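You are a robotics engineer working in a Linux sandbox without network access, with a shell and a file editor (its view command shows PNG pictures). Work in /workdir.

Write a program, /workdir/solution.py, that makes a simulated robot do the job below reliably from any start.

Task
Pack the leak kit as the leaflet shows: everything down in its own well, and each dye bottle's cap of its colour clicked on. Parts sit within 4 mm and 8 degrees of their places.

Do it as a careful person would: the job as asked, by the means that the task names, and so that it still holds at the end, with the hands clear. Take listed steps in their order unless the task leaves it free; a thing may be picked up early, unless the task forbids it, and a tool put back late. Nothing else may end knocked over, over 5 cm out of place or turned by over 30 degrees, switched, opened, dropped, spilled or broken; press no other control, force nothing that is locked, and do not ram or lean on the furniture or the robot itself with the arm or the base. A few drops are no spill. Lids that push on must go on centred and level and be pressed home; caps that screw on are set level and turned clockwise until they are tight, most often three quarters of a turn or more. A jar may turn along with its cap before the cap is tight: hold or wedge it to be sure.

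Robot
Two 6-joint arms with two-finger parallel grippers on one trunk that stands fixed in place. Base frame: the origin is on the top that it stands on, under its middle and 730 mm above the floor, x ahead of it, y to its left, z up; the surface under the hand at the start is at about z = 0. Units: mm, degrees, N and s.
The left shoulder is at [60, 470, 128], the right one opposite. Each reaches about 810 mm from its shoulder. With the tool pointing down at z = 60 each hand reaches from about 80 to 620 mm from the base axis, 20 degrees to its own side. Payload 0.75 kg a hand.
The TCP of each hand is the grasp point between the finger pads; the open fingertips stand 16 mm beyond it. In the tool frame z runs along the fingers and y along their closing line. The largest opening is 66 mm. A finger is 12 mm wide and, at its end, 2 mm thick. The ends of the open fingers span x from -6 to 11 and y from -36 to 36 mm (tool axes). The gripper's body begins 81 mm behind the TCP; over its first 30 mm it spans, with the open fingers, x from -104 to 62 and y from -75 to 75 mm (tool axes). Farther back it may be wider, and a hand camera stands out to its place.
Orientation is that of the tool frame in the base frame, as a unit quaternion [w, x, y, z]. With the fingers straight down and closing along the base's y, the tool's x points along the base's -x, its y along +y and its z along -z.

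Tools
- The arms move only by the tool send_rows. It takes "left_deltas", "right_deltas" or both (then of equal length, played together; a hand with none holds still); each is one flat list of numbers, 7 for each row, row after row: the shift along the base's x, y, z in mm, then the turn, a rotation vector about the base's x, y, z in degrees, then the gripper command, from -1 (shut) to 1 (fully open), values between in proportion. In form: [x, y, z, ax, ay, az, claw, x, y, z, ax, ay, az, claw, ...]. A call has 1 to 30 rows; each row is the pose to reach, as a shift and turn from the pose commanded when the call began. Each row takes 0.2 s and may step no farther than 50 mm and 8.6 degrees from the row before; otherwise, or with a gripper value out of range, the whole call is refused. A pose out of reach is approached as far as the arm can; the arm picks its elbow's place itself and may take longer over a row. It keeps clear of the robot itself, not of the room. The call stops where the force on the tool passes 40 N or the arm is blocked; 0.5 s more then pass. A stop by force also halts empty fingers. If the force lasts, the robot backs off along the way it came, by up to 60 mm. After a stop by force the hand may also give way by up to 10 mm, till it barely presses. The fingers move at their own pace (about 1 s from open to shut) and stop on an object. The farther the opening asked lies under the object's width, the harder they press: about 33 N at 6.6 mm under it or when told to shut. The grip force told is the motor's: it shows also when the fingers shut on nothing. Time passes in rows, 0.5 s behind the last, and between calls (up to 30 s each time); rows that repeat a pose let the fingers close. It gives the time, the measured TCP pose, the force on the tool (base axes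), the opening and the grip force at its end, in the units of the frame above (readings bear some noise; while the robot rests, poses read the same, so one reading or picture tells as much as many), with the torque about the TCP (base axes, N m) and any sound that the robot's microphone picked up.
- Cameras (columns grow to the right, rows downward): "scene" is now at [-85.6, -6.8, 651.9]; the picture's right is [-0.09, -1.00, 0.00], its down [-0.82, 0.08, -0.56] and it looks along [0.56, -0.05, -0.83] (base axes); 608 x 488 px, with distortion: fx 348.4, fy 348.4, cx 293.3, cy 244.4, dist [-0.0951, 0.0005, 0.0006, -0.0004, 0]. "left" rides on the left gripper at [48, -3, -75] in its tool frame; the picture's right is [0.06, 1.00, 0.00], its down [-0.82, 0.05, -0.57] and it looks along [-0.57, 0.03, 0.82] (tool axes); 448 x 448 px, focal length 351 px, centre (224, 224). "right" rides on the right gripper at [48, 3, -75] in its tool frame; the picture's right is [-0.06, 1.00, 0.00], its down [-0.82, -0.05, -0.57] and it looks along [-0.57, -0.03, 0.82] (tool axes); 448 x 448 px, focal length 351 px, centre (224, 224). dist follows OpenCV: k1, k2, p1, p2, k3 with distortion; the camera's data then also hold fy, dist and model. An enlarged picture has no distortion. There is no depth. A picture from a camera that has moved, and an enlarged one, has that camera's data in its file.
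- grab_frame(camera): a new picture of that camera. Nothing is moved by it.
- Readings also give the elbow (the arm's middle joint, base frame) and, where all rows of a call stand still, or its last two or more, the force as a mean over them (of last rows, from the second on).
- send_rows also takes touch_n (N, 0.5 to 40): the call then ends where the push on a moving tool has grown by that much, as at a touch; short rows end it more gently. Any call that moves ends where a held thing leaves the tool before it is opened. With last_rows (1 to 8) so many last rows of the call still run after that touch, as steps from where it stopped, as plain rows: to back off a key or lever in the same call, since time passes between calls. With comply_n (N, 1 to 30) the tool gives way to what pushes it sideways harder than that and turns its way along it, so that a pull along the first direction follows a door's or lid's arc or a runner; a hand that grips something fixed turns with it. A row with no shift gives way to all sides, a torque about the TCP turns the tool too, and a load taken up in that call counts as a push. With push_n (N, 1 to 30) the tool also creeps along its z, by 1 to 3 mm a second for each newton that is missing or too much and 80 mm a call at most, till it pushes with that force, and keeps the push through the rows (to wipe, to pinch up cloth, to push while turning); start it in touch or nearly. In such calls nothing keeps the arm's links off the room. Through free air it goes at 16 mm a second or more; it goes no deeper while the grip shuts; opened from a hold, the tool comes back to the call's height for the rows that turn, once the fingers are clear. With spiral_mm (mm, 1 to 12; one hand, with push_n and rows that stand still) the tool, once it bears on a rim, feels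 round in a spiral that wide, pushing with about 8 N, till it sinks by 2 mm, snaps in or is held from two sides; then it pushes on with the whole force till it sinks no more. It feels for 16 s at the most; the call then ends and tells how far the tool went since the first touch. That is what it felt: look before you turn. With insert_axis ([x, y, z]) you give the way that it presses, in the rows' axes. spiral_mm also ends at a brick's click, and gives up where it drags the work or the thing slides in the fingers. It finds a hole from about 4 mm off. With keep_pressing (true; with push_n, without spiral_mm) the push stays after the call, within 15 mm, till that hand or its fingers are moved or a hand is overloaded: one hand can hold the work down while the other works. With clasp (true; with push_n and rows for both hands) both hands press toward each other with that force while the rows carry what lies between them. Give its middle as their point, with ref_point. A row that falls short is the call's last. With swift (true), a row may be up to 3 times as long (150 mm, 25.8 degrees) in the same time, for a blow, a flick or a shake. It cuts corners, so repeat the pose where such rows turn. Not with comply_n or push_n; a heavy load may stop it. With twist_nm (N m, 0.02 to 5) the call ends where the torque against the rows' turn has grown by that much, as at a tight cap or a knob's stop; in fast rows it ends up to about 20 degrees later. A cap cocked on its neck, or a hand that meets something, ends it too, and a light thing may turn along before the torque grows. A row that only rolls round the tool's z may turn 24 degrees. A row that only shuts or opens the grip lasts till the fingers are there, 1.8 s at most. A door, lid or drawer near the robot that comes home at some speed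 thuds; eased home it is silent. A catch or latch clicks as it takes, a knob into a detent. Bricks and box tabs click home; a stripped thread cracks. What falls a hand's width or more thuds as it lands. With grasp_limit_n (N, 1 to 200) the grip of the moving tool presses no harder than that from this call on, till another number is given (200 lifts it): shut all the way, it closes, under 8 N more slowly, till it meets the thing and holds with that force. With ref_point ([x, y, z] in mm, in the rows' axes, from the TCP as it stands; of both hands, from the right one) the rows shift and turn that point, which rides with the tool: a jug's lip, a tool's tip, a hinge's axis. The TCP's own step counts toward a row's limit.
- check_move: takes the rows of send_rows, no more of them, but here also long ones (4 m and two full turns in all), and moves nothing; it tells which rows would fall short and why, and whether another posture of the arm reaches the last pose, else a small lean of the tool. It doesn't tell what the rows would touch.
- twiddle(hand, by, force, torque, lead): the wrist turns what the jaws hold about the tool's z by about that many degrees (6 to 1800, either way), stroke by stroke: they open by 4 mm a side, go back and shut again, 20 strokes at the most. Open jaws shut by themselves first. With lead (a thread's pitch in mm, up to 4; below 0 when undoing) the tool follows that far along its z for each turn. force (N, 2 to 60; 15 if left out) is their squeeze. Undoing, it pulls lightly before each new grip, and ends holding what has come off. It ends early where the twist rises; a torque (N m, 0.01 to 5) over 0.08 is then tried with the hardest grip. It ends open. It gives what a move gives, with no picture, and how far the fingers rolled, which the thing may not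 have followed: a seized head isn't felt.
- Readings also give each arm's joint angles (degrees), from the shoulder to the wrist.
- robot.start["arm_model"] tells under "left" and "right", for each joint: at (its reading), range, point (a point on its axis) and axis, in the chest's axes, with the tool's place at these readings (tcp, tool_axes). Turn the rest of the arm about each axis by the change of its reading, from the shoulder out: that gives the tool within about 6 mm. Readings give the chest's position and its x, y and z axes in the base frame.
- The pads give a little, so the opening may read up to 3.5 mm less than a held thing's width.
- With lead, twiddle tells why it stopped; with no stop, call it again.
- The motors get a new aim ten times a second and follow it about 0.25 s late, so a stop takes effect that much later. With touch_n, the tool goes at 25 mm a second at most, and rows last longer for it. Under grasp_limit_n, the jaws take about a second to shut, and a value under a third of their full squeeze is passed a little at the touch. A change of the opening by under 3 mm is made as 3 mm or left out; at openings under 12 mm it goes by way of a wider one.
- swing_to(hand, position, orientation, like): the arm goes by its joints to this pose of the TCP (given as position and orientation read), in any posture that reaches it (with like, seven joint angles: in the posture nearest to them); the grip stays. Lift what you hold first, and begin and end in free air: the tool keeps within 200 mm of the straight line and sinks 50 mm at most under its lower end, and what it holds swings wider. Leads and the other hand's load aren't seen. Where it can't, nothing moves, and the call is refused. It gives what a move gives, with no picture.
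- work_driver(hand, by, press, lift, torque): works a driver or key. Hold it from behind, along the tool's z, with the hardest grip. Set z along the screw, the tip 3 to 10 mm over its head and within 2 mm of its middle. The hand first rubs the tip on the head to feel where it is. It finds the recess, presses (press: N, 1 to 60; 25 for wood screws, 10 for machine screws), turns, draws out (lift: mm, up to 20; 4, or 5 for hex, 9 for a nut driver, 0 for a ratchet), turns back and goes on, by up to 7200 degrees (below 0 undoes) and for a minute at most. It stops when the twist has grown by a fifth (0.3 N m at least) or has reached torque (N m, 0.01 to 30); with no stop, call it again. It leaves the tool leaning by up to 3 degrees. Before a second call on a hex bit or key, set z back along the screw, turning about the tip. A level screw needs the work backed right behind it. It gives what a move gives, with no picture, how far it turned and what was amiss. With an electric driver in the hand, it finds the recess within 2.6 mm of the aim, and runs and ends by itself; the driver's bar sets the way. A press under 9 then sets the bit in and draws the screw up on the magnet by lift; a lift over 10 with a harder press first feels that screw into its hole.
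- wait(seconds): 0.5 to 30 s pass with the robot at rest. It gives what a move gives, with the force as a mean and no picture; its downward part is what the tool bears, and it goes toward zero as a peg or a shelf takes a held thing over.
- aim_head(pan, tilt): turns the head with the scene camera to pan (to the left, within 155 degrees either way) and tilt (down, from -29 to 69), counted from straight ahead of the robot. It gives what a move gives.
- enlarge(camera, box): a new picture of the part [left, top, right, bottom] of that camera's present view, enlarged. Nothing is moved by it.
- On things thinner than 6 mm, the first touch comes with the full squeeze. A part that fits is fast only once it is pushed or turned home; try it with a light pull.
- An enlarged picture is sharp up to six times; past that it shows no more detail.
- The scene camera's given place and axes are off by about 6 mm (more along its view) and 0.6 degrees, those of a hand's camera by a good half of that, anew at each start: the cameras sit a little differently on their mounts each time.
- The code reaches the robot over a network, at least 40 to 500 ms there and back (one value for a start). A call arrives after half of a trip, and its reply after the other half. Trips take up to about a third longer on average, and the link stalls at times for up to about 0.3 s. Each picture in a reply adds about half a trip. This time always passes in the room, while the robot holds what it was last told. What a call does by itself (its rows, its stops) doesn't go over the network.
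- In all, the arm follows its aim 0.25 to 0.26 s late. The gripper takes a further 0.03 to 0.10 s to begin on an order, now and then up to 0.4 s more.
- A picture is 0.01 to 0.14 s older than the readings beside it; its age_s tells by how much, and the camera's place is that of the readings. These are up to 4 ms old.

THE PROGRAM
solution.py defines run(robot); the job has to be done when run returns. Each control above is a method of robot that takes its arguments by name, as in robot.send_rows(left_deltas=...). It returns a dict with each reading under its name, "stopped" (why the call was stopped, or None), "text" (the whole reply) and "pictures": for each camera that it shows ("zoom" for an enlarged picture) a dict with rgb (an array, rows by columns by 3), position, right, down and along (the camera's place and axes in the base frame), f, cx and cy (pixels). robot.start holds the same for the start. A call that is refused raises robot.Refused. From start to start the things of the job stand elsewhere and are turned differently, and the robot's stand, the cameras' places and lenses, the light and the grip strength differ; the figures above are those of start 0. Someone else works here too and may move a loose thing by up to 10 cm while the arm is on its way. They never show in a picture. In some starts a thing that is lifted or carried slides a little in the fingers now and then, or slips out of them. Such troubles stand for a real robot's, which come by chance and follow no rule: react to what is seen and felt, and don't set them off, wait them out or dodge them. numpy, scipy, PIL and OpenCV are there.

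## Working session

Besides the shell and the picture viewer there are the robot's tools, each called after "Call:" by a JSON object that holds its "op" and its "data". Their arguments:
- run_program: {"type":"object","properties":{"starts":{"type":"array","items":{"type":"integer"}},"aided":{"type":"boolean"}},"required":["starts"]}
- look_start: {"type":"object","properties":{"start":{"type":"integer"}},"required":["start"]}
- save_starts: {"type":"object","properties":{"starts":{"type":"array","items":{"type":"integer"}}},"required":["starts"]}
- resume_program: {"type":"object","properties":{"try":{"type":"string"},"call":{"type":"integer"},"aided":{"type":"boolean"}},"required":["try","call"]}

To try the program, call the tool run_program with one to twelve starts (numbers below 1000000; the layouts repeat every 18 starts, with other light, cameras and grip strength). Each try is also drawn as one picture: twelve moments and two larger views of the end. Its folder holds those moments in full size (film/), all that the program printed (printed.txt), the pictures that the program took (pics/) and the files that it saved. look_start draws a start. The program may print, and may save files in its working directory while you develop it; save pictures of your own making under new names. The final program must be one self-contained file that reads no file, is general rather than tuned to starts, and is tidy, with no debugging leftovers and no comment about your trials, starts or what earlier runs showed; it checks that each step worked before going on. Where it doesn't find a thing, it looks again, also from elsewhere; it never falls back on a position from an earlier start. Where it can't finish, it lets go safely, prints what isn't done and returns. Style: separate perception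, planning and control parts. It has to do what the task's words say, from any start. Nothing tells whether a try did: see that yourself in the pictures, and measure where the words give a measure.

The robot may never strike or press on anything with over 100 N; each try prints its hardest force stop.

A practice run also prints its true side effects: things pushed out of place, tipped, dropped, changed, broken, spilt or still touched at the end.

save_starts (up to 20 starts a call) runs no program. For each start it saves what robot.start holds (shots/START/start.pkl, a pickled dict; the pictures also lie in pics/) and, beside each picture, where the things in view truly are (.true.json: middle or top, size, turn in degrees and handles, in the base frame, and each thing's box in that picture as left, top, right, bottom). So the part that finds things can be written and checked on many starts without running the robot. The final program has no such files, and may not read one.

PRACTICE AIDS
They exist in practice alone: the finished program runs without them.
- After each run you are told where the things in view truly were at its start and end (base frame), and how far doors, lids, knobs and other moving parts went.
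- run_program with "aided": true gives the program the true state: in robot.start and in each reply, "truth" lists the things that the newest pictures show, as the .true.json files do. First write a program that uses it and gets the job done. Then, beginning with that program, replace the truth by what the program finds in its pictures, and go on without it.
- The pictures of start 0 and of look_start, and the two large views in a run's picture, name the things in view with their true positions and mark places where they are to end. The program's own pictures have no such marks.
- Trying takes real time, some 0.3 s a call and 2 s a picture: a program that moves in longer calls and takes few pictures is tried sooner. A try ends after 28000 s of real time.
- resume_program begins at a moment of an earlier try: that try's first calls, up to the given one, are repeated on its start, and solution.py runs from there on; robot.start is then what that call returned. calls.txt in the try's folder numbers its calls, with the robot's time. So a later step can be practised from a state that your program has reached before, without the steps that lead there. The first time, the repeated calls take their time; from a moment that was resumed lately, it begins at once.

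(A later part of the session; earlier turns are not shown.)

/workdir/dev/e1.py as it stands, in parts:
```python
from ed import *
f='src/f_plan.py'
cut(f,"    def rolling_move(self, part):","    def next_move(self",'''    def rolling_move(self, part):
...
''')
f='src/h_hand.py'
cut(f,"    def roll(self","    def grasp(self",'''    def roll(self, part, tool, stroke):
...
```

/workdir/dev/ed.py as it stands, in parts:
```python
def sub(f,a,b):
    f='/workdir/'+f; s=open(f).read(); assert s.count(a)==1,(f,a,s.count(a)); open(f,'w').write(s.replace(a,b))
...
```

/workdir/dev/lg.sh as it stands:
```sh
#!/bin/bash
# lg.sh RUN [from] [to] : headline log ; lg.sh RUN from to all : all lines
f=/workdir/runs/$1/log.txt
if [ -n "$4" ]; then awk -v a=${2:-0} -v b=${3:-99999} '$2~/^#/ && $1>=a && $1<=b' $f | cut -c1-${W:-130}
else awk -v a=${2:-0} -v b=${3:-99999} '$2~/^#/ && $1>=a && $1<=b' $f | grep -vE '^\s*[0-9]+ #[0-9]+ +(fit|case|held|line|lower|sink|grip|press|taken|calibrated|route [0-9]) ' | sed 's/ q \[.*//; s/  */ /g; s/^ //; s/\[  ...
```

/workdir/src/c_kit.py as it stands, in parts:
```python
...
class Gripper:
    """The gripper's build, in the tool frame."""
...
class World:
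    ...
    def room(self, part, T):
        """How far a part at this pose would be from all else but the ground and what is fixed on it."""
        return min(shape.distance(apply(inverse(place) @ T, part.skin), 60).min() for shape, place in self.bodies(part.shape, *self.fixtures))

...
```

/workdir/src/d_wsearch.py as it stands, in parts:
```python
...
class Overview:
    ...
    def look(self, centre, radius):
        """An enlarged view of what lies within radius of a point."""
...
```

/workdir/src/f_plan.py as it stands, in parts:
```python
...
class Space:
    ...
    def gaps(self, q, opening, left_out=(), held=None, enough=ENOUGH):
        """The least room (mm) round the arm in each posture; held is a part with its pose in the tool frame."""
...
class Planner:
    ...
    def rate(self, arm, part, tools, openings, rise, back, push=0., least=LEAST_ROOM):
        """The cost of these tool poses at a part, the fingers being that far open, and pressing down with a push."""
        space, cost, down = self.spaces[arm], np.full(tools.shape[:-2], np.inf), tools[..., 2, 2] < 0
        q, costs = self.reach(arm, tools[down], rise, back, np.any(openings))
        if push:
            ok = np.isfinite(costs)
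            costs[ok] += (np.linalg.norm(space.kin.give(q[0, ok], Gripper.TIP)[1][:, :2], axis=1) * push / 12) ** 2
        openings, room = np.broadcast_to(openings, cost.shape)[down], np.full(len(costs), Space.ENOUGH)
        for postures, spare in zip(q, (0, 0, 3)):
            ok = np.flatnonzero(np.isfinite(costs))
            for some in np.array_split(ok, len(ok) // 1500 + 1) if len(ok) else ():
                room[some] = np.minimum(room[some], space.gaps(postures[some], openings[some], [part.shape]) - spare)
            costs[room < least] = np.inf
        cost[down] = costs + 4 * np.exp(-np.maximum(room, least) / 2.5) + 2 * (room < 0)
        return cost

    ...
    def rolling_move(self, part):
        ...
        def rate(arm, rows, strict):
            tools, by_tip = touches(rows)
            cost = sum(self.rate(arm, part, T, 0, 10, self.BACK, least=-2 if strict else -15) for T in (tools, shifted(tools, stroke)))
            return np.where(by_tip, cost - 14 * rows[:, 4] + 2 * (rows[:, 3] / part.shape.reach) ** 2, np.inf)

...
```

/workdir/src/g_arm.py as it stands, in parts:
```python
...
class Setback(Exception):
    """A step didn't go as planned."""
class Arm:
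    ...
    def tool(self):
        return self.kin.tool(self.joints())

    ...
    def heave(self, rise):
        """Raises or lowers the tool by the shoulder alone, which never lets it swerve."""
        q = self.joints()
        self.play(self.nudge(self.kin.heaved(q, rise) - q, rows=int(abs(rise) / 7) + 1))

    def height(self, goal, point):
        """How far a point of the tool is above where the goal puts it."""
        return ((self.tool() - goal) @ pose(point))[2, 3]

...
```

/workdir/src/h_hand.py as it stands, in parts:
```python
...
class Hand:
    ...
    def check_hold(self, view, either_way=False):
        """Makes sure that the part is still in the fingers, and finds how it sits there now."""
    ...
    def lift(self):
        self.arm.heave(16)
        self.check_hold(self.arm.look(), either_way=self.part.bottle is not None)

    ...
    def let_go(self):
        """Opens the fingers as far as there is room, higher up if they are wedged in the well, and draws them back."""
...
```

```bash
cd /workdir; cat src/c_kit.py
```

```text
# ======================================================================================
# The kit: the gripper, the case with its wells, the parts and the ways to hold them
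# ======================================================================================

class Gripper:
    """The gripper's build, in the tool frame."""

    FULL_OPENING = 66.
    TIP = np.array([2.5, 0, 15.5])
    SECTIONS = np.array([  # a finger at a level z: from x to x, and its inner and outer face beyond half the opening
        [15.5, -3, 8.5, 0, 2], [9, -5, 10.3, .6, 5], [1, -8, 12.3, 1.3, 9], [-9, -12, 15, 2.2, 13.5],
        [-20, -16, 18, 3.2, 18.5], [-32, -20, 22, 4.3, 24], [-46, -26, 28, 5.5, 29], [-62, -23, 25, 6, 30]])
    BALLS = np.array(  # rail, cameras, motor and wrist as (x, y, z, radius with a margin)
        [[x, y, z, 8] for x in (-18, 20) for y in np.linspace(-72, 72, 7) for z in (-81, -97)]
        + [[52, 0, -84, 18], [-12, 0, -118, 32], [0, 0, -160, 44], [0, 0, -200, 48]]
        + [[x, y, z, 20] for x, z in ((-76, -122), (-100, -113)) for y in (-9, 9)], float)

    @classmethod
    def fingers(cls, opening):
        """Points on the fingers' edges, for one opening or an array of them."""
        z, x0, x1, inner, outer = cls.SECTIONS.T
        one = np.vstack([np.c_[x, y, z] for x in (x0, x1) for y in (inner, outer)] + [np.c_[(x0 + x1) / 2, outer, z]])
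        one = one + np.multiply.outer(np.asarray(opening) / 2, Y)[..., None, :]
        return np.concatenate([one, one * (1, -1, 1)], -2)

    @classmethod
    def shape(cls, opening):
        """What the fingers may hide from a camera."""
        def ring(section, side):
            z, x0, x1, inner, outer = section + [.7, -1.2, 1.2, -.4, 1.5]
            return [(x, side * (opening / 2 + y), z) for x, y in ((x0, inner), (x1, inner), (x1, outer), (x0, outer))]
        levels = cls.SECTIONS[[0, 5, 6, 7]]
        return Shape([Prism(ring(a, side), ring(b, side), 'finger', spacing=30)
                      for side in (1, -1) for a, b in zip(levels, levels[1:])])


FOAM_TOP, MAT_TOP, WALL = 42., 12., 3.9
MAT_SPAN = np.array([[-128., -420], [232, 420]])
WELLS = {
    'widest bung': Well(-61.5, -117, 27, 16), 'wide bung': Well(-61.5, -51, 22, 16), 'narrow bung': Well(-61.5, 5, 18, 16),
    'narrowest bung': Well(-61.5, 53, 14.5, 16), 'bell': Well(-61.5, 115, 24, 14),
    'green bottle': Well(3.5, -125, 15, 20, 'green'), 'red bottle': Well(3.5, -75, 15, 20, 'red'),
    'blue bottle': Well(3.5, -25, 15, 20, 'blue'), 'gauge': Well(3.5, 33, 27, 13), 'stem': Well(3.5, 65.4, (8.4, 20), 13),
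    'pack': Well(3.5, 123, (22, 15), 15.6), 'torch': Well(63.5, -85, (13.1, 53.6), 10.7),
    'long rod': Well(50.5, 70, (8.1, 67.3), 5.7), 'short rod': Well(80.5, 70, (8.1, 45.3), 5.7)}
CRADLE_X, CRADLE_TOP, CRADLES = 172, 7, {'torch': (-140, 39, 12), 'long rod': (15, 49.5, 7), 'short rod': (170, 33, 7)}
FOAM = Foam((98.3, 155), list(WELLS.values()), (17.05, 21.25))


def case_shape():
    """The case, from the middle of its foam's top."""
    (a, b), heights = FOAM.half, (MAT_TOP - FOAM_TOP, WALL)
    sides = [((a, a + WALL), (-b - WALL, b + WALL)), ((-a, a), (b, b + WALL))]
    return Shape([FOAM] + [block(xs, ys, heights, 'orange', spin(2, turn), 6) for xs, ys in sides for turn in (0, 180)])


def fixture_shapes():
    """The mat, the table, the stops round the case and the cradles of the rods and the torch, in the case's frame."""
    floor, mat = pose(-FOAM_TOP * Z), pose((MAT_TOP - FOAM_TOP) * Z)
    stops = [((102.5, 112), (126, 156)), ((102.5, 112), (-156, -126)), ((-15, 15), (159, 169))]
    shapes = [Shape([block(*MAT_SPAN.T, (0, MAT_TOP), 'mat', floor, 8)]),
              Shape([block((-900, MAT_SPAN[1, 0]), (-900, 900), (-30, 0), 'table', floor, 200)]),
              Shape([block(xs, ys, (0, 9), 'stop', mat @ spin(2, turn)) for xs, ys in stops for turn in (0, 180)])]
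    for y, span, r in CRADLES.values():
        pieces = [((-r - 4.5, r + 4.5), (0, CRADLE_TOP))] + [((x, x + 4), (CRADLE_TOP, r + 10)) for x in (r + .5, -r - 4.5)]
        shapes.append(Shape([block(xs, (-4, 4), zs, 'wood', mat @ pose([CRADLE_X, y + end, 0]))
                             for xs, zs in pieces for end in (-span, span)]))
    return shapes


def leaflet_shape():
    """The leaflet on its stand, from the middle of the stand's underside; it faces along x."""
    board = block((-4, 0), (-210, 210), (0, 300), 'white', pose([96, 0, 5]) @ spin(1, -30), 8)
    struts = [Prism(*[[(-84, y + d, 4), (90, y + d, 4), (-29, y + d, 213)] for d in (-2, 2)], 'card', spacing=8)
              for y in (-126, 126)]
    return Shape([block((-96.5, 96.5), (-210, 210), (0, 4), 'card', spacing=8), board] + struts)


class Grasps:
    """Ways to hold a part: the tool's poses in the part's frame, the widths between the closed fingers, their costs,
    and how the part turns in the tool frame as the pads close; till then it takes up its breadth between them."""

    def __init__(self, poses, widths, costs, skews=np.eye(4)):
        self.poses, self.widths, self.costs, self.skews = poses, widths, costs, np.broadcast_to(skews, poses.shape)
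        self.breadths = (widths + 11 * np.hypot(self.skews[..., 0, 1], self.skews[..., 2, 1])) / self.skews[..., 1, 1]
        self.openings, self.releases = (np.minimum(self.breadths + spare, Gripper.FULL_OPENING) for spare in (11, 8))

    def __getitem__(self, index):
        return Grasps(self.poses[index], self.widths[index], self.costs[index], self.skews[index])


def pinch(spot, width, azimuths, pitches, bites, cost=0., frame=np.eye(3)):
    """Grasps that close on a spot of a part: along the y axis of a frame turned by each azimuth round its z, the
    tool coming down that z and then pitched round the closing line; bite is how far the tips pass the spot."""
    azimuth, pitch, bite = (a.ravel() for a in np.meshgrid(azimuths, pitches, bites))
    poses = pose(spot, frame @ about(2, azimuth) @ about(1, pitch) @ DOWN) @ pose(np.outer(bite, Z) - Gripper.TIP)
    return poses, np.full(len(bite), float(width)), cost + .5 * (max(bites) - bite)


class Part:
    """A loose part, built round the z axis of its frame.

    rests: its poses on a level ground, so many of the first ones usual; steady: those that it may be set down in;
    spins: the turns that change nothing about it; seat: its pose when packed, in the frame of the case or (a cap) of
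    its bottle; depth: how far it goes in there; play: how far off it still goes in; drop: how far above its seat it
    may be let go; push: the usual force for a tight fit; squeeze: the grip's force; homes: where it is kept; drab:
    whether its colours are common ones; capped: for a cap, the shape of its bottle with it on; bias: how far beside
    its seat to aim, as learnt where it caught; last: where it was, if it has been lost and not looked at closely since;
    misses: where a hand has looked for it in vain since it was last held; cramped: whether fingers have just failed to
    get round it.
    """

    def __init__(self, name, solids, rests, spins, pinches, seat, depth, play, squeeze, drop=0, push=0, usual=1,
                 homes=(), drab=False, winged=False):
        self.name, self.shape, self.spins, self.pose, self.last, self.misses = name, Shape(solids), spins, None, None, []
        self.seat, self.depth, self.play, self.squeeze, self.drop, self.push = seat, depth, play, squeeze, drop, push
        self.winged, self.bottle, self.capped, self.clicked, self.cramped, self.bias = winged, None, None, False, False, np.zeros(3)
        rims = np.vstack([solid.creases[0] for solid in solids])
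        self.skin = rims[np.unique(np.round(rims / 7), axis=0, return_index=True)[1]]
        self.middle = self.shape.middle * Z
        self.rests = [pose(turn=turn) @ pose(-self.middle) for turn in rests]
        self.rests = [shifted(rest, -apply(rest, rims)[:, 2].min() * Z) for rest in self.rests]
        self.steady, self.usual, self.homes, self.drab, self.packed = {0}, usual, homes, drab, False
        grasps = Grasps(*(np.concatenate(column) for column in zip(*pinches)))
        self.grasps = grasps[self.fits(grasps)]

    def distance(self, points):
        return self.shape.distance(points.reshape(-1, 3), 1).reshape(points.shape[:-1])

    def fits(self, grasps):
        """Whether the fingers, closed to these grasps, touch the part with nothing but their pads."""
        return self.distance(apply(grasps.poses, Gripper.fingers(grasps.breadths + 1))).min(1) > 0

    def varied_grasps(self, rows):
        """A grasp for each row of six numbers: one of the usual ones, changed by a turn round the part's axis, a shift
        along the tool's x and z, and a skew round these two."""
        (which, turn, x, z, roll, yaw), tip = rows.T, Gripper.TIP - 4 * Z
        grasps = self.grasps[which.astype(int)]
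        skews = pose(tip, rot(np.c_[roll, 0 * x, yaw])) @ pose(-tip)
        poses = spin(2, turn if self.round else 180 * np.round(turn / 180) * (len(self.spins) - 1)) @ grasps.poses
        return Grasps(poses @ pose(np.c_[x, 0 * x, z]) @ skews, grasps.widths, (roll ** 2 + yaw ** 2) / 14 ** 2, skews)

    def cover(self, grasps):
        """How far inside their edges the pads bear on the part, once they have closed on it."""
        x, z = grid(np.arange(-2, 9, 1.5), np.arange(14.5, 5, -1.5)).reshape(-1, 2).T
        pads = np.c_[x, 0 * x, z] + np.multiply.outer(np.outer((1, -1), grasps.widths / 2 - 1), Y)[:, :, None]
        bearing = (self.distance(apply(grasps.poses @ inverse(grasps.skews), pads)) < -.88).all(0)
        return (bearing * np.minimum(Gripper.TIP[2] - z, 6.3 - np.abs(x - Gripper.TIP[0]))).max(1)

    def squashed(self, hold, share):
        """The shape when the fingers press it to a share of its width; hold is its pose in the tool frame."""
        warp = inverse(hold) @ np.diag([1, share, 1, 1]) @ hold
        return Shape([Squashed(solid, warp) for solid in self.shape.solids])

    @property
    def round(self):
        return len(self.spins) > 2

    def headings(self, rest, step):
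        """The turns about the vertical that make a difference to the part when it rests so."""
        upright = abs(rest[2, 2]) > .99
        return np.arange(0, 360 / len(self.spins) - 1 if upright else 360, step)

    def centre(self):
        return apply(self.pose, [self.middle])[0]

    def doubt(self, T):
        """How much better a fit at this pose has to be, for the times that the part was not there after all."""
        return .15 * sum(np.linalg.norm(apply(T, [self.middle])[0] - miss) < 12 for miss in self.misses)

    def present_rest(self):
        return int(np.argmax([((rest @ self.spins)[:, 2, :3] @ self.pose[2, :3]).max() for rest in self.rests]))

    def nearest(self, T, like):
        """Of the poses that come to the same as T, the one nearest to another pose."""
        if self.round:
            return pose(T[:3, 3], swing(like[:3, 2], T[:3, 2]) @ like[:3, :3])
        return max(T @ self.spins, key=lambda same: np.trace(same[:3, :3].T @ like[:3, :3]))


UPRIGHT, LYING = np.eye(3), about(1, 90)
ROUND, HALF_TURN, NO_TURN = (spin(2, np.arange(0, 360, step)) for step in (15, 180, 360))
HALF_CIRCLE, CIRCLE = np.arange(0, 180, 15), np.arange(0, 360, 15)


def pitches(most, step=10):
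    return np.arange(-most, most + 1, step)


def seat_in(name, turn=np.eye(3), offset=(0, 0, 0)):
    well = WELLS[name]
    depth = well.depth + 2.1  # the cut goes on a little into the yellow layer
    return pose(np.r_[well.centre, -depth] + offset, turn), depth


def bung(name, radius, wing, squeeze=30):
    plate = radius - 1.5
    solids = lathe([(plate - 4, 0, ''), (plate - 4, 2.4, 'rubber'), (plate, 2.4, ''), (plate, 5.7, 'yellow'),
                    (radius, 7.7, 'rubber'), (radius, 22, 'rubber'), (plate, 24, 'rubber'), (plate, 27.3, 'yellow'),
                    (8.5, 27.3, ''), (8.5, 41, 'yellow'), (4.95, 41, ''), (4.95, 50, 'steel')])
    solids.append(Pebble((wing, 4, 7.3), 2.5, 'yellow', pose(40.9 * Z)))
    pinches = [pinch(37 * Z, 17, [0], pitches(130), [6]),
               pinch(18 * Z, 2 * radius, HALF_CIRCLE, pitches(120, 15), [4], 2.5)]
    rests = [UPRIGHT] + [LYING @ about(2, roll) for roll in (0, 45, 90, 135)]
    return Part(name, solids, rests, HALF_TURN, pinches, *seat_in(name, about(2, 90)), 2.3, squeeze, push=20, winged=True)


def bell():
    solids = lathe([(20, 0, ''), (23, 4.5, 'grey'), (23, 19.6, 'grey'), (8.9, 34.5, 'grey'), (7.9, 34.5, ''), (7.9, 52.3, 'brass')])
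    pinches = [pinch(44 * Z, 15.8, [0], pitches(130), [7]), pinch(16 * Z, 46, [0], pitches(120), [4], 4)]
    return Part('bell', solids, [UPRIGHT, LYING, about(1, 122)], ROUND, pinches, *seat_in('bell'), 2.3, 25, drop=10, drab=True)


def gauge():
    marks = [(-135, -3, 18, .5, 22)] + [(-135 - 54 * k, 17.5, 21.5, .38, 21.4) for k in range(1, 6)]
    solids = lathe([(22, 0, ''), (22, 4, 'zinc'), (24.7, 4, ''), (24.7, 20, 'zinc')])
    solids += [Cup(25.75, 20, 25.2, 'zinc', 23.15, 21.3, 'dial'), block((20, 38), (-6.55, 6.55), (3.7, 16.8), 'brass'),
               Cone(6.1, 38, 6.1, 49.5, 'brass', pose(10.3 * Z, LYING))]
    solids += [block((r0, r1), (-half, half), (21.3, top), 'rubber', spin(2, turn), 1.5) for turn, r0, r1, half, top in marks]
    pinches = [pinch(19.5 * Z, 51.2, np.r_[pitches(45, 15), 180 + pitches(45, 15)], pitches(120), [5.5])]
    rests = [UPRIGHT, about(0, 90), about(0, -90), about(1, -90), about(0, 180)]
    return Part('gauge', solids, rests, NO_TURN, pinches, *seat_in('gauge', about(2, 90)), 1.5, 30, drop=10, drab=True)


def pack():
    pinches = [pinch(27 * Z, 28, [90], pitches(130), [9]), pinch(27 * Z, 42, [0], pitches(130), [9], .5)]
    solids = [Pebble((14.08, 21.14, 18.1), 2.1, 'carton', pose(18 * Z))]
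    return Part('pack', solids, [UPRIGHT, LYING, about(0, 90)], HALF_TURN, pinches, *seat_in('pack', about(2, 90)), 1, 7, drop=10, drab=True)


def stick(name, profile, squeeze):
    """A rod or the torch."""
    radius, half = max(p[0] for p in profile), profile[-1][1]
    pinches = [pinch(off * Z, 2 * radius, [0], np.r_[90 + pitches(70), -90 + pitches(70)], [4, 7], abs(off) / 8)
               for off in half * np.array([-.4, -.2, 0, .2, .4])]
    along, cradle = about(0, -90), (CRADLE_X, CRADLES[name][0], MAT_TOP - FOAM_TOP + CRADLE_TOP + radius)
    return Part(name, lathe(profile), [LYING], ROUND, pinches, *seat_in(name, along, radius * Z), 1.2, squeeze, drop=15,
                homes=[pose(cradle, along)])


def rod(name, half):
    ends = [-half, -.715 * half - 5.85, -.715 * half + 5.85, .715 * half - 5.85, .715 * half + 5.85, half]
    return stick(name, [(7.05, z, 'steel' if k % 2 else 'brass') for k, z in enumerate(ends)], 30)


def bottle(colour):
    solids = lathe([(12.7, 0, ''), (14.2, 1.6, colour), (14.2, 26, colour), (14.2, 46.3, 'white'), (14.2, 51, colour),
                    (8.3, 57.4, colour), (4.95, 57.4, ''), (4.95, 70.5, 'white'), (2.6, 72.3, 'white')])
    pinches = [pinch(40 * Z, 28.2, [0], pitches(140), [9])]
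    return Part(colour + ' bottle', solids, [UPRIGHT, LYING], ROUND, pinches, *seat_in(colour + ' bottle'), 1.8, 15, drop=10, usual=2)


def cap(colour, its_bottle):
    def solids(place):
        return lathe([(9.7, 2, ''), (9.7, 21.5, colour), (7.2, 24, colour)], place) + [
            Cup(9.7, -2, 0, colour, 6, -1.9, colour + ' bore', place @ spin(0, 180))]
    pinches = [pinch(13 * Z, 19.4, [0], pitches(170), [4, 6.5]), pinch(12 * Z, 24, [0], [0], [4, 6.5], 2, about(0, 90)),
               pinch(12 * Z, 24, [0], [0], [4, 6.5], 2, about(0, -90))]
    part = Part(colour + ' cap', solids(np.eye(4)), [LYING, UPRIGHT, about(0, 180)], ROUND, pinches, pose(56.1 * Z), 16, 1.8, 30, push=9)
    part.bottle, part.capped, part.steady = its_bottle, Shape(its_bottle.shape.solids + solids(part.seat)), {0, 1}
    return part


def kit():
    """The parts, in the order of the leaflet's steps."""
    bottles = {colour: bottle(colour) for colour in ('blue', 'red', 'green')}
    torch = stick('torch', [(10.7, -52, ''), (11.95, -50.7, 'purple'), (11.95, 50.7, 'purple'), (10.7, 52, 'purple')], 25)
    return [bung('widest bung', 26, 18.75, 18), bung('wide bung', 21, 18.75), bung('narrow bung', 17, 18.75),
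            bung('narrowest bung', 13.5, 15.3), pack(), gauge(), bell(), rod('long rod', 66), rod('short rod', 44), torch,
            *bottles.values(), *(cap(colour, its_bottle) for colour, its_bottle in bottles.items())]


class World:
    """Where everything is believed to be."""

    def __init__(self):
        self.parts = kit()
        self.case_shape, self.fixtures, self.leaflet_shape = case_shape(), fixture_shapes(), leaflet_shape()
        self.case = self.leaflet = None

    def bodies(self, *left_out):
        """The shapes with their poses."""
        fixed = [(shape, self.case) for shape in [self.case_shape] + self.fixtures] + [(self.leaflet_shape, self.leaflet)]
        return [(shape, T) for shape, T in fixed + [(part.shape, part.pose) for part in self.parts]
                if T is not None and not any(shape is other for other in left_out)]

    def level(self, xy):
        """The height of the foam, the mat or the table at these places."""
        local = (np.asarray(xy) - self.case[:2, 3]) @ self.case[:2, :2]
        on_mat = ((local > MAT_SPAN[0]) & (local < MAT_SPAN[1])).all(-1)
        return np.where((np.abs(local) < FOAM.half + WALL).all(-1), FOAM_TOP, MAT_TOP * on_mat)

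    def by_case(self, part):
        """Whether a part is in the case or close beside it."""
        return (np.abs(apply(inverse(self.case), [part.centre()])[0, :2]) < FOAM.half + 25).all()

    def out_of_wall(self, part, T):
        """A part's pose, moved out of the case's wall if it lies on the mat and reaches into that."""
        local, half = apply(inverse(self.case) @ T, part.skin), FOAM.half + WALL
        k = (np.abs(local.mean(0)[:2]) - half).argmax()
        side, inside = np.sign(local[:, k].mean()), (np.abs(local[:, :2]) < half).all(1) & (local[:, 2] < WALL)
        depth = (half[k] - side * local[inside, k]).max(initial=0)
        return shifted(T, self.case[:3, k] * side * depth) if depth < 14 and local[:, 2].min() < MAT_TOP - FOAM_TOP + 4 else T

    def room(self, part, T):
        """How far a part at this pose would be from all else but the ground and what is fixed on it."""
        return min(shape.distance(apply(inverse(place) @ T, part.skin), 60).min() for shape, place in self.bodies(part.shape, *self.fixtures))

    def seat(self, part):
        return (part.bottle.pose if part.bottle else self.case) @ part.seat

    def offset(self, part):
        """The shift of a part's middle from its seat, and its turn."""
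        return difference(part.pose @ pose(part.middle), part.nearest(self.seat(part), part.pose) @ pose(part.middle))

    def near_seat(self, part, sideways, height, angle):
        """Whether a part is within so much of its seat; its ends may be 2 mm higher than its middle."""
        if part.pose is None or part.bottle and part.bottle.pose is None:
            return False
        offset = self.offset(part)
        ends = apply(part.pose - part.nearest(self.seat(part), part.pose), part.skin)[:, 2].max()
        return np.linalg.norm(offset[:2]) < sideways and max(offset[2], ends - 2) < height and np.linalg.norm(offset[3:]) < angle

    def settle(self, part):
        """Notes whether a part is packed. A cap that is clicked on is from then on one with its bottle."""
        part.last, part.packed = None, part.clicked if part.bottle else self.near_seat(part, 3, 2.5, 6)
        if part.packed and part.bottle:
            part.bottle.shape = part.capped
            self.parts.remove(part)

    def lodged(self, part):
        """Whether a tight part is so far in that it had better be pressed on than pulled out."""
        return part.push > 0 and self.near_seat(part, 5, part.depth - 6, 25)

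    def note_lean(self, part):
        """A part that has caught on the rim of its well leans away from there: it is to be aimed that way."""
        lean = np.cross(self.offset(part)[3:], Z)
        part.bias = .6 * (part.bias + part.play * unit(lean) * (np.linalg.norm(lean) > 2 and not part.push))

    def lose(self, part):
        part.last, part.pose, part.packed = part.pose, None, False

    def missing(self):
        return [part for part in self.parts if part.pose is None]

    def ground(self, everywhere, step=4):
        """A grid of the places where a part may be: round the case, or also in it and far off."""
        local = grid(range(-330 if everywhere else -230, 234, step), range(-560, 561, step)).reshape(-1, 2)
        places = apply(self.case, np.insert(local[everywhere | (np.abs(local) > FOAM.half + 10).any(1)], 2, 0, 1))
        places[:, 2] = self.level(places[:, :2])
        return places[(np.abs(apply(inverse(self.leaflet), places)[:, :2]) > self.leaflet_shape.high[:2] + 3).any(1)]
```

```bash
cd /workdir; cat dev/hooks.py; cat dev/state.py; cat dev/t_plan.py; cat dev/ed.py; cat build.sh; cat dev/refit.py
```

```text
# ---------------- dev hooks ----------------
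import sys,signal,pickle,time,os,traceback,functools
np.set_printoptions(precision=1,suppress=True,linewidth=250)
_L=None; _S=dict(t=0,n=0,calls=0,truth=None); _MOVES=[]
def _log(*a):
    print('%4.0f #%d'%(_S['t'],_S['calls']),*[('%.2f'%x if isinstance(x,float) else x) for x in a],file=_L,flush=True)
def _bark(*a): raise SystemExit('watchdog')
def _draw(fit,tag,k=0):
    _S['n']+=1; v=fit.views[k]; im=v.rgb[...,::-1].copy()
    if fit.expected and any(c.view is v for c in fit.contours):
        c=[c for c in fit.contours if c.view is v][0]
        for p,g in zip(c.project(fit.pose)[0],fit.good[0 if c is fit.contours[0] else len(fit.contours[0].points):]): cv2.circle(im,tuple(np.round(p*8).astype(int).tolist()),8,(0,255,0) if g else (255,0,255),-1,cv2.LINE_AA,3)
    cv2.putText(im,'%d %s %.2f'%(_S['n'],tag,fit.quality),(3,14),0,.5,(255,255,255),1,cv2.LINE_AA)
    W=_S['world']; names={id(p.shape):p.name for p in W.parts}; names.update({id(p.capped):p.name+'ped' for p in W.parts if p.capped}); names[id(W.case_shape)]='case'; names[id(W.leaflet_shape)]='leaflet'; names.update({id(f):k for k,f in enumerate(W.fixtures)})
    pickle.dump(dict(tag=tag,png=cv2.imencode('.png',v.rgb)[1],f=v.f,centre=v.centre,place=v.place,shape=names.get(id(fit.shape)) or fit.shape._name,squash=getattr(fit.shape,'_squash',None),pose=fit.pose,pivot=fit.pivot,args=fit._args,truth=_S['truth'],case=W.case,
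        around=[(names.get(id(s),getattr(s,'_opening',None)),T) for s,T in fit.around+v.screens()]),open('f%04d.pkl'%_S['n'],'wb'))
    cv2.imwrite('d%04d.jpg'%_S['n'],im,[1,80]); return 'd%d q%.2f/%d'%(_S['n'],fit.quality,fit.expected)
class _Robot:
    def __init__(s,r): s.r=r; s.start=r.start; s.Refused=r.Refused
    def __getattr__(s,k):
        def f(**a):
            out=getattr(s.r,k)(**a); _S['calls']+=1; _S['t']=out.get('time_s',_S['t'])
            if out.get('stopped'): _log('STOPPED',out['stopped'])
            for line in out['text'].split('\n'):
                if any(w in line.lower() for w in('sound','click','thud','heard')) and k!='enlarge': _log('SOUND',line[:200])
            if k=='grab_frame': _S['pic']=out['pictures'][a['camera']]
            if out.get('truth'): _S['truth']=out['truth']
            return out
        return f
def _wrap(cls,name,after=None,before=None):
    old=getattr(cls,name)
    @functools.wraps(old)
    def new(s,*a,**k):
        t=time.process_time(); pre=before(s,*a,**k) if before else None
        r=old(s,*a,**k); _S['dt']=time.process_time()-t
        if after: after(s,r,pre,*a,**k)
        return r
    setattr(cls,name,new)
def _true(part):
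    ts=[t for t in _S['truth'] or [] if t['name'].split()[-1]==part.name.split()[-1]]
    if not ts or part.pose is None: return ''
    t=min(ts,key=lambda t:np.linalg.norm(t['centre']-part.centre())); return 'TRUE %s tilt %s yaw %s'%(np.array(t['centre'])-apply(part.pose,[part.shape.middle])[0],t['tilt'],t['yaw'])
_wrap(World,'__init__',lambda s,*a:_S.update(world=s))
_wrap(Fit,'__init__',lambda s,r,_,views,shape,guess,around,spread,reach=4.,*a,**k:setattr(s,'_args',(guess,spread,reach)))
_gs=Gripper.shape.__func__
def _gshape(c,o): r=_gs(c,o); r._opening=float(o); return r
Gripper.shape=classmethod(_gshape)
_sq=Part.squashed
def _squashed(s,hold,share): r=_sq(s,hold,share); r._name=s.name; r._squash=(hold,share); return r
Part.squashed=_squashed
_old_best=best_fit
def best_fit(view,part,guess,around,spread,reach):
    f=_old_best(view,part,guess,around,spread,reach); _log('   fit',part.name,_draw(f,part.name),difference(f.pose@pose(part.middle),part.nearest(guess,f.pose)@pose(part.middle))); return f
_old_rw=right_way_round
def right_way_round(fit,refit):
    f=_old_rw(fit,refit)
    if f is not fit: _log('FLIP',_draw(fit,'before'))
    return f
_wrap(Hand,'see_case',lambda s,f,_,v,p,d:_log('   case',_draw(f,'case'),difference(f.pose@pose(f.pivot),s.world.case@pose(f.pivot))))
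_wrap(Hand,'see_held',lambda s,f,_,v,g,sp,r:_log('   held',_draw(f,'held'),difference(inverse(s.arm.tool())@f.pose@pose(f.pivot),s.hold@pose(f.pivot)),'w',s.arm.width(),'sq' if hasattr(f.shape,'_squash') else ''))
def _drift(s,*a):
    d=np.array(_S['pic']['position'])-(s.read_pose()@s.kin.mount)[:3,3]
    if np.abs(d).max()>2.5: _log('DRIFT',d)
_wrap(Arm,'look',_drift)
def _miss(s,g,p): return difference(g@pose(p),s.kin.tool(s.kin.heaved(s.joints(),-s.height(g,p),p))@pose(p))
_wrap(Arm,'line_up',lambda s,r,n,g,p,*a:_log('   line',n[1][[0,1,3,4,5]],'->',_miss(s,g,p)[[0,1,3,4,5]],'h%.0f'%s.height(g,p),_S['calls']-n[0]),lambda s,g,p,*a:(_S['calls'],_miss(s,g,p)))
_wrap(Arm,'lower',lambda s,r,n,g,p,*a:_log('   lower',difference(s.tool()@pose(p),g@pose(p)),_S['calls']-n),lambda s,*a:_S['calls'])
_wrap(Arm,'sink',lambda s,r,n,g,p,*a:_log('   sink',difference(s.tool()@pose(p),g@pose(p))))
_wrap(Arm,'stray',lambda s,r,_,g:_log('   stray',r[[0,1,3,4,5]],'h%.1f'%s.height(g,Gripper.TIP),'F',np.array(s.value('contact_force')).round().astype(int)))
def _blocked(s,r,_,*a):
    if not r:
        _log('BLOCKED',s.part.name,_true(s.part)); _S['blk']=_S.get('blk',0)+1
        if _S['blk']>globals().get('_BLK',14): raise SystemExit('too many blocks')
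_wrap(Hand,'insert',_blocked)
_wrap(Hand,'calibrate',lambda s,r,_,*a:_log('calibrated',s.arm.name,len(s.kin.sightings),s.kin.errors))
_wrap(Hand,'grasp',lambda s,r,_,p,*a:_log('  taken',r,_true(p)),lambda s,p,T,g:_log('TAKE',p.name,s.arm.name,p.centre(),'tilt %.0f'%angle_between(T[:3,2],-Z),'w',float(g.widths),'q',s.kin.solve(T)[0]))
_wrap(Hand,'set_down',None,lambda s,m:_log('SET',s.part.name,'final' if m.final else m.target[:3,3],'cost',float(m.cost),'tilt %.0f'%angle_between(m.tool[:3,2],-Z),'lift %.1f'%(m.tool@s.hold-m.target)[2,3],'q',s.kin.solve(m.tool)[0]))
_wrap(Arm,'play',lambda s,r,pre,aims,**k:_MOVES.append(dict(h=s.name,call=_S['calls'],q0=pre[0],a0=pre[1],q=s.joints(),a=s.aim,n=len(aims),way=s.way)),lambda s,*a,**k:(s.joints(),s.aim))
_wrap(Arm,'grip',lambda s,r,_,o,*a:_log('   grip',float(o),'->',s.width(),s.value('grip_force')))
_wrap(Space,'route',lambda s,r,_,*a,**k:_log('   route',None if r is None else float(r[1].min()),_S['dt']) if r is None or r[1].min()<5 or _S['dt']>1.5 else 0)
_wrap(Planner,'first_move',lambda s,r,_,p:_log('   plan',p.name,r is not None,_S['dt']) if _S['dt']>1.5 or r is None else 0)
_wrap(Planner,'makeshift_move',lambda s,r,_,p:_log('MAKESHIFT',p.name,r and (r[0],rotvec(r[2].skews),s.spaces[r[0]].gaps(s.spaces[r[0]].kin.solve(r[1])[0][None],r[2].openings,[p.shape])),_S['dt']))
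_wrap(Finder,'review',lambda s,r,_,*a:_log('GONE',[p.name for p in r]) if r else 0)
_wrap(Finder,'inventory',lambda s,r,_,*a:_log('FOUND',[(p.name,p.centre().round().tolist()) for p in r] if len(r)<8 else len(r),'missing',[p.name for p in s.world.missing()],_S['dt']))
_wrap(Packer,'judge',lambda s,r,_,h,p:_log("PACKED" if p.packed else 'LEFT',p.name,None if p.pose is None else s.world.offset(p),_true(p)))
_wrap(Fit,'__init__',lambda s,r,_,views,*a,**k:_log('   both',_draw(s,'near'),_draw(s,'far',1),difference(s.pose@pose(s.pivot),s._args[0]@pose(s.pivot))) if len(views)>1 else 0)
_wrap(Finder,'search_near',lambda s,r,_,p,v:_log('NEAR',p.name,r and _draw(r,'near')))
_wrap(Hand,'roll',lambda s,r,_,p,*a:_log('  rolled',_true(p)),lambda s,p,T,st:_log('ROLL',p.name,s.arm.name,p.centre(),st,'z',T[:3,2]*100,'y',T[:3,1]*100,_true(p)))
_wrap(Packer,'scout',None,lambda s,p:_log('SCOUT',p.name))
_wrap(Hand,'overlook',None,lambda s,p:_log('OVERLOOK',p.name))
_wrap(Hand,'see_capped',lambda s,r,_,c,v:_log('   capped',r))
_wrap(Hand,'press_on',None,lambda s:_log('PRESS ON',s.part.name))
_wrap(Finder,'audit',lambda s,r,pre,*a:_log('AUDIT',[p.name for p in pre if not p.packed]),lambda s,*a:[p for p in s.world.parts if p.packed])
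_wrap(Finder,'follow_case',lambda s,r,c,*a:_log('CASE MOVED',difference(s.world.case,c)) if c is not s.world.case else 0,lambda s,*a:s.world.case)
def _init(s,*a):
    _log('SETBACK',*a); Exception.__init__(s,*a); _S['set']=_S.get('set',0)+1
    if _S['set']>globals().get('_MOST',8): raise SystemExit('too many setbacks')
Setback.__init__=_init
_run=run
def run(robot):
    global _L
    _L=open('log.txt','w'); signal.signal(signal.SIGALRM,_bark); signal.alarm(_WATCH); t=time.time()
    try: (_main if '_main' in globals() else _run)(_Robot(robot))
    except BaseException: traceback.print_exc(file=_L); print(traceback.format_exc()[-300:] if not isinstance(sys.exc_info()[1],SystemExit) else sys.exc_info()[1])
    finally: pickle.dump(_MOVES,open('moves.pkl','wb')); _log('END real %.0f cpu %.0f'%(time.time()-t,time.process_time())); signal.alarm(0)
from refit import *
import re
class Rob: pass
def state(run,n,upto=None):
    """world + arms as at saved fit n of a run"""
    d=load(run,n); k=int(run.split('start')[1])%18
    r=Rob(); r.start=pickle.load(open(f'/workdir/shots/{k}/start.pkl','rb')); arms={h:Arm(r,h) for h in('left','right')}
    for l in open(f'/workdir/runs/{run}/log.txt'):
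        m=re.search(r'calibrated (\w+) \d+ \[(.*)\]',l)
        if m: arms[m[1]].kin.errors=np.array(m[2].split(),float)
    W.case=d['case']
    for p in W.parts: p.pose=None
    for key,T in d['around']+[(d['shape'],d['pose'])]:
        if key=='leaflet': W.leaflet=T
        if isinstance(key,str) and key in PART: PART[key].pose=T
    return d,arms,Planner(W,{h:Space(W,a.kin) for h,a in arms.items()})
from env import *
from truth import true_pose
class Rob: pass
def leaflet(k):
    LF={2:(193,-6,-4),4:(200,-100,-3),7:(184,85,-1.5),8:(186,-80,1.3),9:(186,-110,-2.2),13:(197,-78,11.7),14:(177,-36,1.3)}
    return LF.get(k)
def world(k):
    r=Rob(); r.start=pickle.load(open(f'/workdir/shots/{k}/start.pkl','rb'))
    T=[t for t in json.load(open(f'/workdir/shots/{k}/pics/000_scene.true.json'))['things'] if 'leaf' not in t['name']]
    if len(T)<16: T=[t for t in pickle.load(open(f'/workdir/runs/010_start{k}/log.pkl','rb'))[1]['truth'] if 'leaf' not in t['name']]
    if len(T)<16: print(k,[t['name'] for t in T])
    W=World(); tr=dict(zip(NAMES,T)); rod=tr['long rod']['centre']; W.case=pose([rod[0]-172,rod[1]-15,42])
    pic=r.start['pictures']['scene']; K=np.array([[pic['f'],0,pic['cx']-.5],[0,pic['f'],pic['cy']-.5],[0,0,1]])
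    pic=dict(pic,rgb=cv2.undistort(pic['rgb'],K,np.array(pic['dist'],float)))
    class Ov:
        fix=np.eye(4)
        def look(s,c,r): v=View(pic); v.place=s.fix@v.place; return v
    F=Finder(W,Ov()); F.find_leaflet(.3)
    for p in W.parts:
        t=tr.get(p.name,dict(centre=[W.case[0,3]+130,W.case[1,3],22],tilt=90,yaw=0)); P=true_pose(p,t)
        p.pose=P[0] if t['tilt']<60 or len(P)==1 else P[(k+len(p.name))%4]
        if len(P)!=1 or t['tilt']<60: p.pose=shifted(p.pose,max(0,W.level(p.pose[:2,3])-apply(p.pose,p.skin)[:,2].min())*Z)
    arms={h:Arm(r,h) for h in('left','right')}
    return W,arms
if __name__=='__main__':
  for k in [int(a) for a in sys.argv[1:]] or range(18):
    W,arms=world(k); P=Planner(W,{h:Space(W,a.kin) for h,a in arms.items()}); t0=time.time(); out=[]; L=P
    for p in W.parts:
        s=p.name.replace('bottle','b').replace(' bung','').replace(' cap','c').replace(' rod','')+':'; worst=0
        for n in range(3):
            p.steady.add(p.present_rest()); f=P.first_move(p); rough=f is None
            if rough: f=L.makeshift_move(p); s+="~"
            if f is None: s+='NOPICK'; worst=99; break
            h,T,g=f; G=Grasps((inverse(p.pose)@T@inverse(g.skews))[None],g.widths[None],np.zeros(1))
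            c=P.rate(h,p,T[None],g.openings,10,60,least=-9)[0]; s+='%s%d/%.0f'%(h[0],angle_between(T[:3,2],-Z),c)
            m=L.carry(p,G,{h:np.zeros(1)})
            if not np.isfinite(m.cost): m=L.carry(p,G,{h:np.zeros(1)},True); s+='?'
            if not np.isfinite(m.cost): s+='NOPLACE'; worst=99; break
            worst=max(worst,c,m.cost); s+='-%d'%angle_between(m.tool[:3,2],-Z)
            if m.final: s+='/%.0f'%m.cost; break
            p.pose=m.target; s+='%s>'%('F' if apply(m.target,p.skin)[:,2].min()>30 else 'M')+('u>' if 'cap' in p.name and m.target[2,2]>.9 else '')
        p.pose=W.seat(p)
        if worst>13 or '~' in s or n>1: out.append(s)
    print(k,' '.join(out),'%.0fs'%(time.time()-t0),flush=True)
def sub(f,a,b):
    f='/workdir/'+f; s=open(f).read(); assert s.count(a)==1,(f,a,s.count(a)); open(f,'w').write(s.replace(a,b))
def cut(f,a,b,new):
    f='/workdir/'+f; s=open(f).read(); assert s.count(a)==1,(f,a,s.count(a)); i=s.index(a); j=s.index(b,i) if b else len(s); open(f,'w').write(s[:i]+new+s[j:])
#!/bin/bash
# build.sh            -> clean solution.py ;  build.sh WATCHDOG_S [extra.py] -> dev build with hooks
cd /workdir; cat src/*.py > solution.py
if [ -n "$1" ]; then cat dev/hooks.py >> solution.py; echo "_WATCH=$1" >> solution.py; [ -n "$2" ] && cat "$2" >> solution.py; fi
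python3 -c "import runpy; runpy.run_path('/workdir/solution.py')" && echo built $(wc -l < solution.py)
from env import *
W=World(); SH={p.name:p.shape for p in W.parts}; SH['case']=W.case_shape; SH['leaflet']=W.leaflet_shape; SH.update(enumerate(W.fixtures)); PART={p.name:p for p in W.parts}
def load(run,n):
    d=pickle.load(open(glob.glob(f'/workdir/runs/{run}*/f{n:04d}.pkl')[0],'rb'))
    d['view']=View(dict(rgb=cv2.imdecode(d['png'],1),f=d['f'],cx=d['centre'][0]+.5,cy=d['centre'][1]+.5),d['place'])
    d['bodies']=[(Gripper.shape(k) if isinstance(k,float) else SH[k],T) for k,T in d['around'] if k is not None]
    d['tool']=next((T for k,T in d['around'] if isinstance(k,float)),None); d['opening']=next((k for k,T in d['around'] if isinstance(k,float)),None)
    return d
def every(run): return sorted(int(f[-8:-4]) for f in glob.glob(f'/workdir/runs/{run}*/f*.pkl'))
def crop(view,im,centre,mm,size=400,scale=1):
    c=view.project(centre)*scale; h=mm*view.f/np.linalg.norm(centre-view.eye)*scale; s=size/2/h
    return cv2.warpAffine(im,np.array([[s,0,size/2-s*c[0]],[0,s,size/2-s*c[1]]]),(size,size),flags=cv2.INTER_CUBIC)
def tile(ims,cols=4):
    ims=list(ims)+[ims[0]*0]*(-len(ims)%cols); cv2.imwrite('/workdir/tmp/m.png',np.vstack([np.hstack(ims[k:k+cols]) for k in range(0,len(ims),cols)]))
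def truth_of(d):
    p=PART[d['shape']]; c=apply(d['pose'],[p.shape.middle])[0]
    return min([t for t in d['truth'] if t['name'].split()[-1]==p.name.split()[-1]],key=lambda t:np.linalg.norm(t['centre']-c))
def index(*runs):
    out=[]
    for r in runs:
        for n in every(r):
            d=pickle.load(open(glob.glob(f'/workdir/runs/{r}*/f{n:04d}.pkl')[0],'rb'))
            out.append((r,n,d['shape'],d['tag'],any(isinstance(k,float) for k,T in d['around']),d['args'][2]))
    return out
```

```bash
cd /workdir/dev; cat > v.py <<'E'
from ed import *
sub('src/f_plan.py',"""        for postures, spare in zip(q, (0, 0, 3)):
            ok = np.flatnonzero(np.isfinite(costs))
            for some in np.array_split(ok, len(ok) // 1500 + 1) if len(ok) else ():
                room[some] = np.minimum(room[some], space.gaps(postures[some], openings[some], [part.shape]) - spare)
            costs[room < least] = np.inf
        cost[down] = costs + 4 * np.exp(-np.maximum(room, least) / 2.5) + 2 * (room < 0)
""","""        for k, closing, spare in ((0, 0, 0), (1, 0, 0), (2, 0, 3), (0, 10, 0))[:3 + np.any(openings)]:
            ok = np.flatnonzero(np.isfinite(costs))
            for some in np.array_split(ok, len(ok) // 1500 + 1) if len(ok) else ():
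                room[some] = np.minimum(room[some], space.gaps(q[k, some], openings[some] - closing, [part.shape]) - spare)
            costs[room < least] = np.inf
        cost[down] = costs + 4 * np.exp(-np.maximum(room, least) / 2.5) + 2 * (room < 0) + 8 * (room < -2.5)
""")
sub('src/f_plan.py',"least=-2 if strict else -15) for T","least=-2.5 if strict else -15) for T")
sub('src/f_plan.py','the fingers being that far open, and pressing down with a push.','the fingers being that far open and then closed, and pressing down with a push.')
sub('src/h_hand.py',"""        self.arm.heave(16)
        self.check_hold(self.arm.look(), either""","""        \"\"\"Raises the gripped part and looks at it; lets go if it, or something gripped along with it, holds fast.\"\"\"
        start = self.arm.tool()
        self.arm.heave(16)
        if self.arm.height(start, Gripper.TIP) < 6:
            self.let_go()
            raise Setback('it does not come up')
        self.check_hold(self.arm.look(), either""")
E
python3 v.py; cd ..; grep -n "follow_case\|CASE" runs/032_start53/log.txt | head; W=150 dev/lg.sh 032_start53 800 860 all | head -50; ls runs/032_start53/pics | awk -F_ '$1>=825 && $1<=850' | head -40
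```

```text
 800 #582    sink [ 1.  -1.   3.   0.6  0.5  0.2]
 800 #582    stray [-1.2  1.2 -0.6 -0.5 -0.2] h3.0 F [-1  0  2]
 802 #585    held d228 q1.00/34 [-0.1  0.1  0.1 -0.1 -0.1  0. ] w 27.50 
 804 #587    grip 46.00 -> 46.20 0.10
 806 #590    case d229 q0.86/241 [-0.2 -0.4  0.1 -0.   0.  -0. ]
 806 #590    fit pack d230 q0.90/52 [-1.7 -0.5  0.3 -0.1  0.1  0.3]
 814 #593    both d231 q1.00/121 d232 q1.00/121 [ 0.8  0.3  1.4  0.1 -0.2  0. ]
 814 #593 PACKED pack [-0.9 -0.3  1.7  0.1 -0.1  0.3] TRUE [-9.7 -1.7 -2. ] tilt 0 yaw -90.0
 814 #596 TAKE gauge right [ 420.5 -315.9   24.7] tilt 20 w 51.20 q [  24.5    5.   125.6   -6.3   32.1 -154.9]
 825 #600    fit gauge d233 q0.78/349 [-1.4  0.2  1.2  0.1  0.2 -0.1]
 827 #602    fit gauge d234 q0.77/353 [-0.2  0.4  0.  -0.   0.1  0.1]
 829 #604    line [ 0.1  1.3 -0.1  0.1  0.4] -> [-0.8  0.1 -0.1  0.3  0.2] h8 1
 831 #605    lower [ 0.6  1.5  0.8  0.2 -0.4  0.3] 1
 832 #606    grip 0.00 -> 49.30 32.90
 832 #606   taken True TRUE [-10.1  -0.4  -0.9] tilt 0 yaw 39.0
 834 #608    held d235 q0.82/344 [-0.1  0.1  0.1 -0.6  0.6  0.6] w 49.30 
 834 #608 SET gauge [522.5 -16.   42. ] cost 12.88 tilt 20 lift 0.0 q [ 41.1  52.   39.3  10.6  71.6 161.8]
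 849 #612    case d236 q0.96/273 [ 0.1  0.3  0.6 -0.1 -0.  -0. ]
 849 #612    held d237 q0.82/347 [ 0.1 -0.  -0.2 -0.2 -0.4 -0. ] w 49.30 
 852 #615    line [ 3.  -0.3  0.2 -0.3  0.2] -> [-0.6  0.3  0.6  0.2  0.3] h11 3
 852 #616    case d238 q0.96/291 [ 0.   0.  -0.6 -0.1  0.  -0. ]
 852 #616    held d239 q0.83/347 [ 0.  -0.  -0.  -0.1  0.  -0. ] w 49.30 
 852 #616    line [-0.5  0.4  0.6  0.3  0.2] -> [-0.5  0.4  0.6  0.3  0.2] h12 0
 854 #617    lower [ 0.6 -0.   0.9 -0.5 -0.6  0.2] 1
 856 #619    grip 66.00 -> 66.00 0.00
 859 #622    case d240 q0.91/425 [ 0.1  0.1 -0.1  0.   0.   0. ]
 859 #622    fit gauge d241 q0.72/351 [-0.2 -0.6 -0.3 -0.1 -0.2 -0.1]
 859 #622 LEFT gauge [  24.5 -131.6   14.8   -0.1   -0.2   -0.2] TRUE [-10.3  -1.2  -1.3] tilt 0 yaw 90.0
829_left.json
829_left.png
831_zoom.json
831_zoom.png
832_zoom.json
832_zoom.png
833_zoom.json
833_zoom.png
834_zoom.json
834_zoom.png
837_left.json
837_left.png
839_left.json
839_left.png
847_left.json
847_left.png
849_left.json
849_left.png
```

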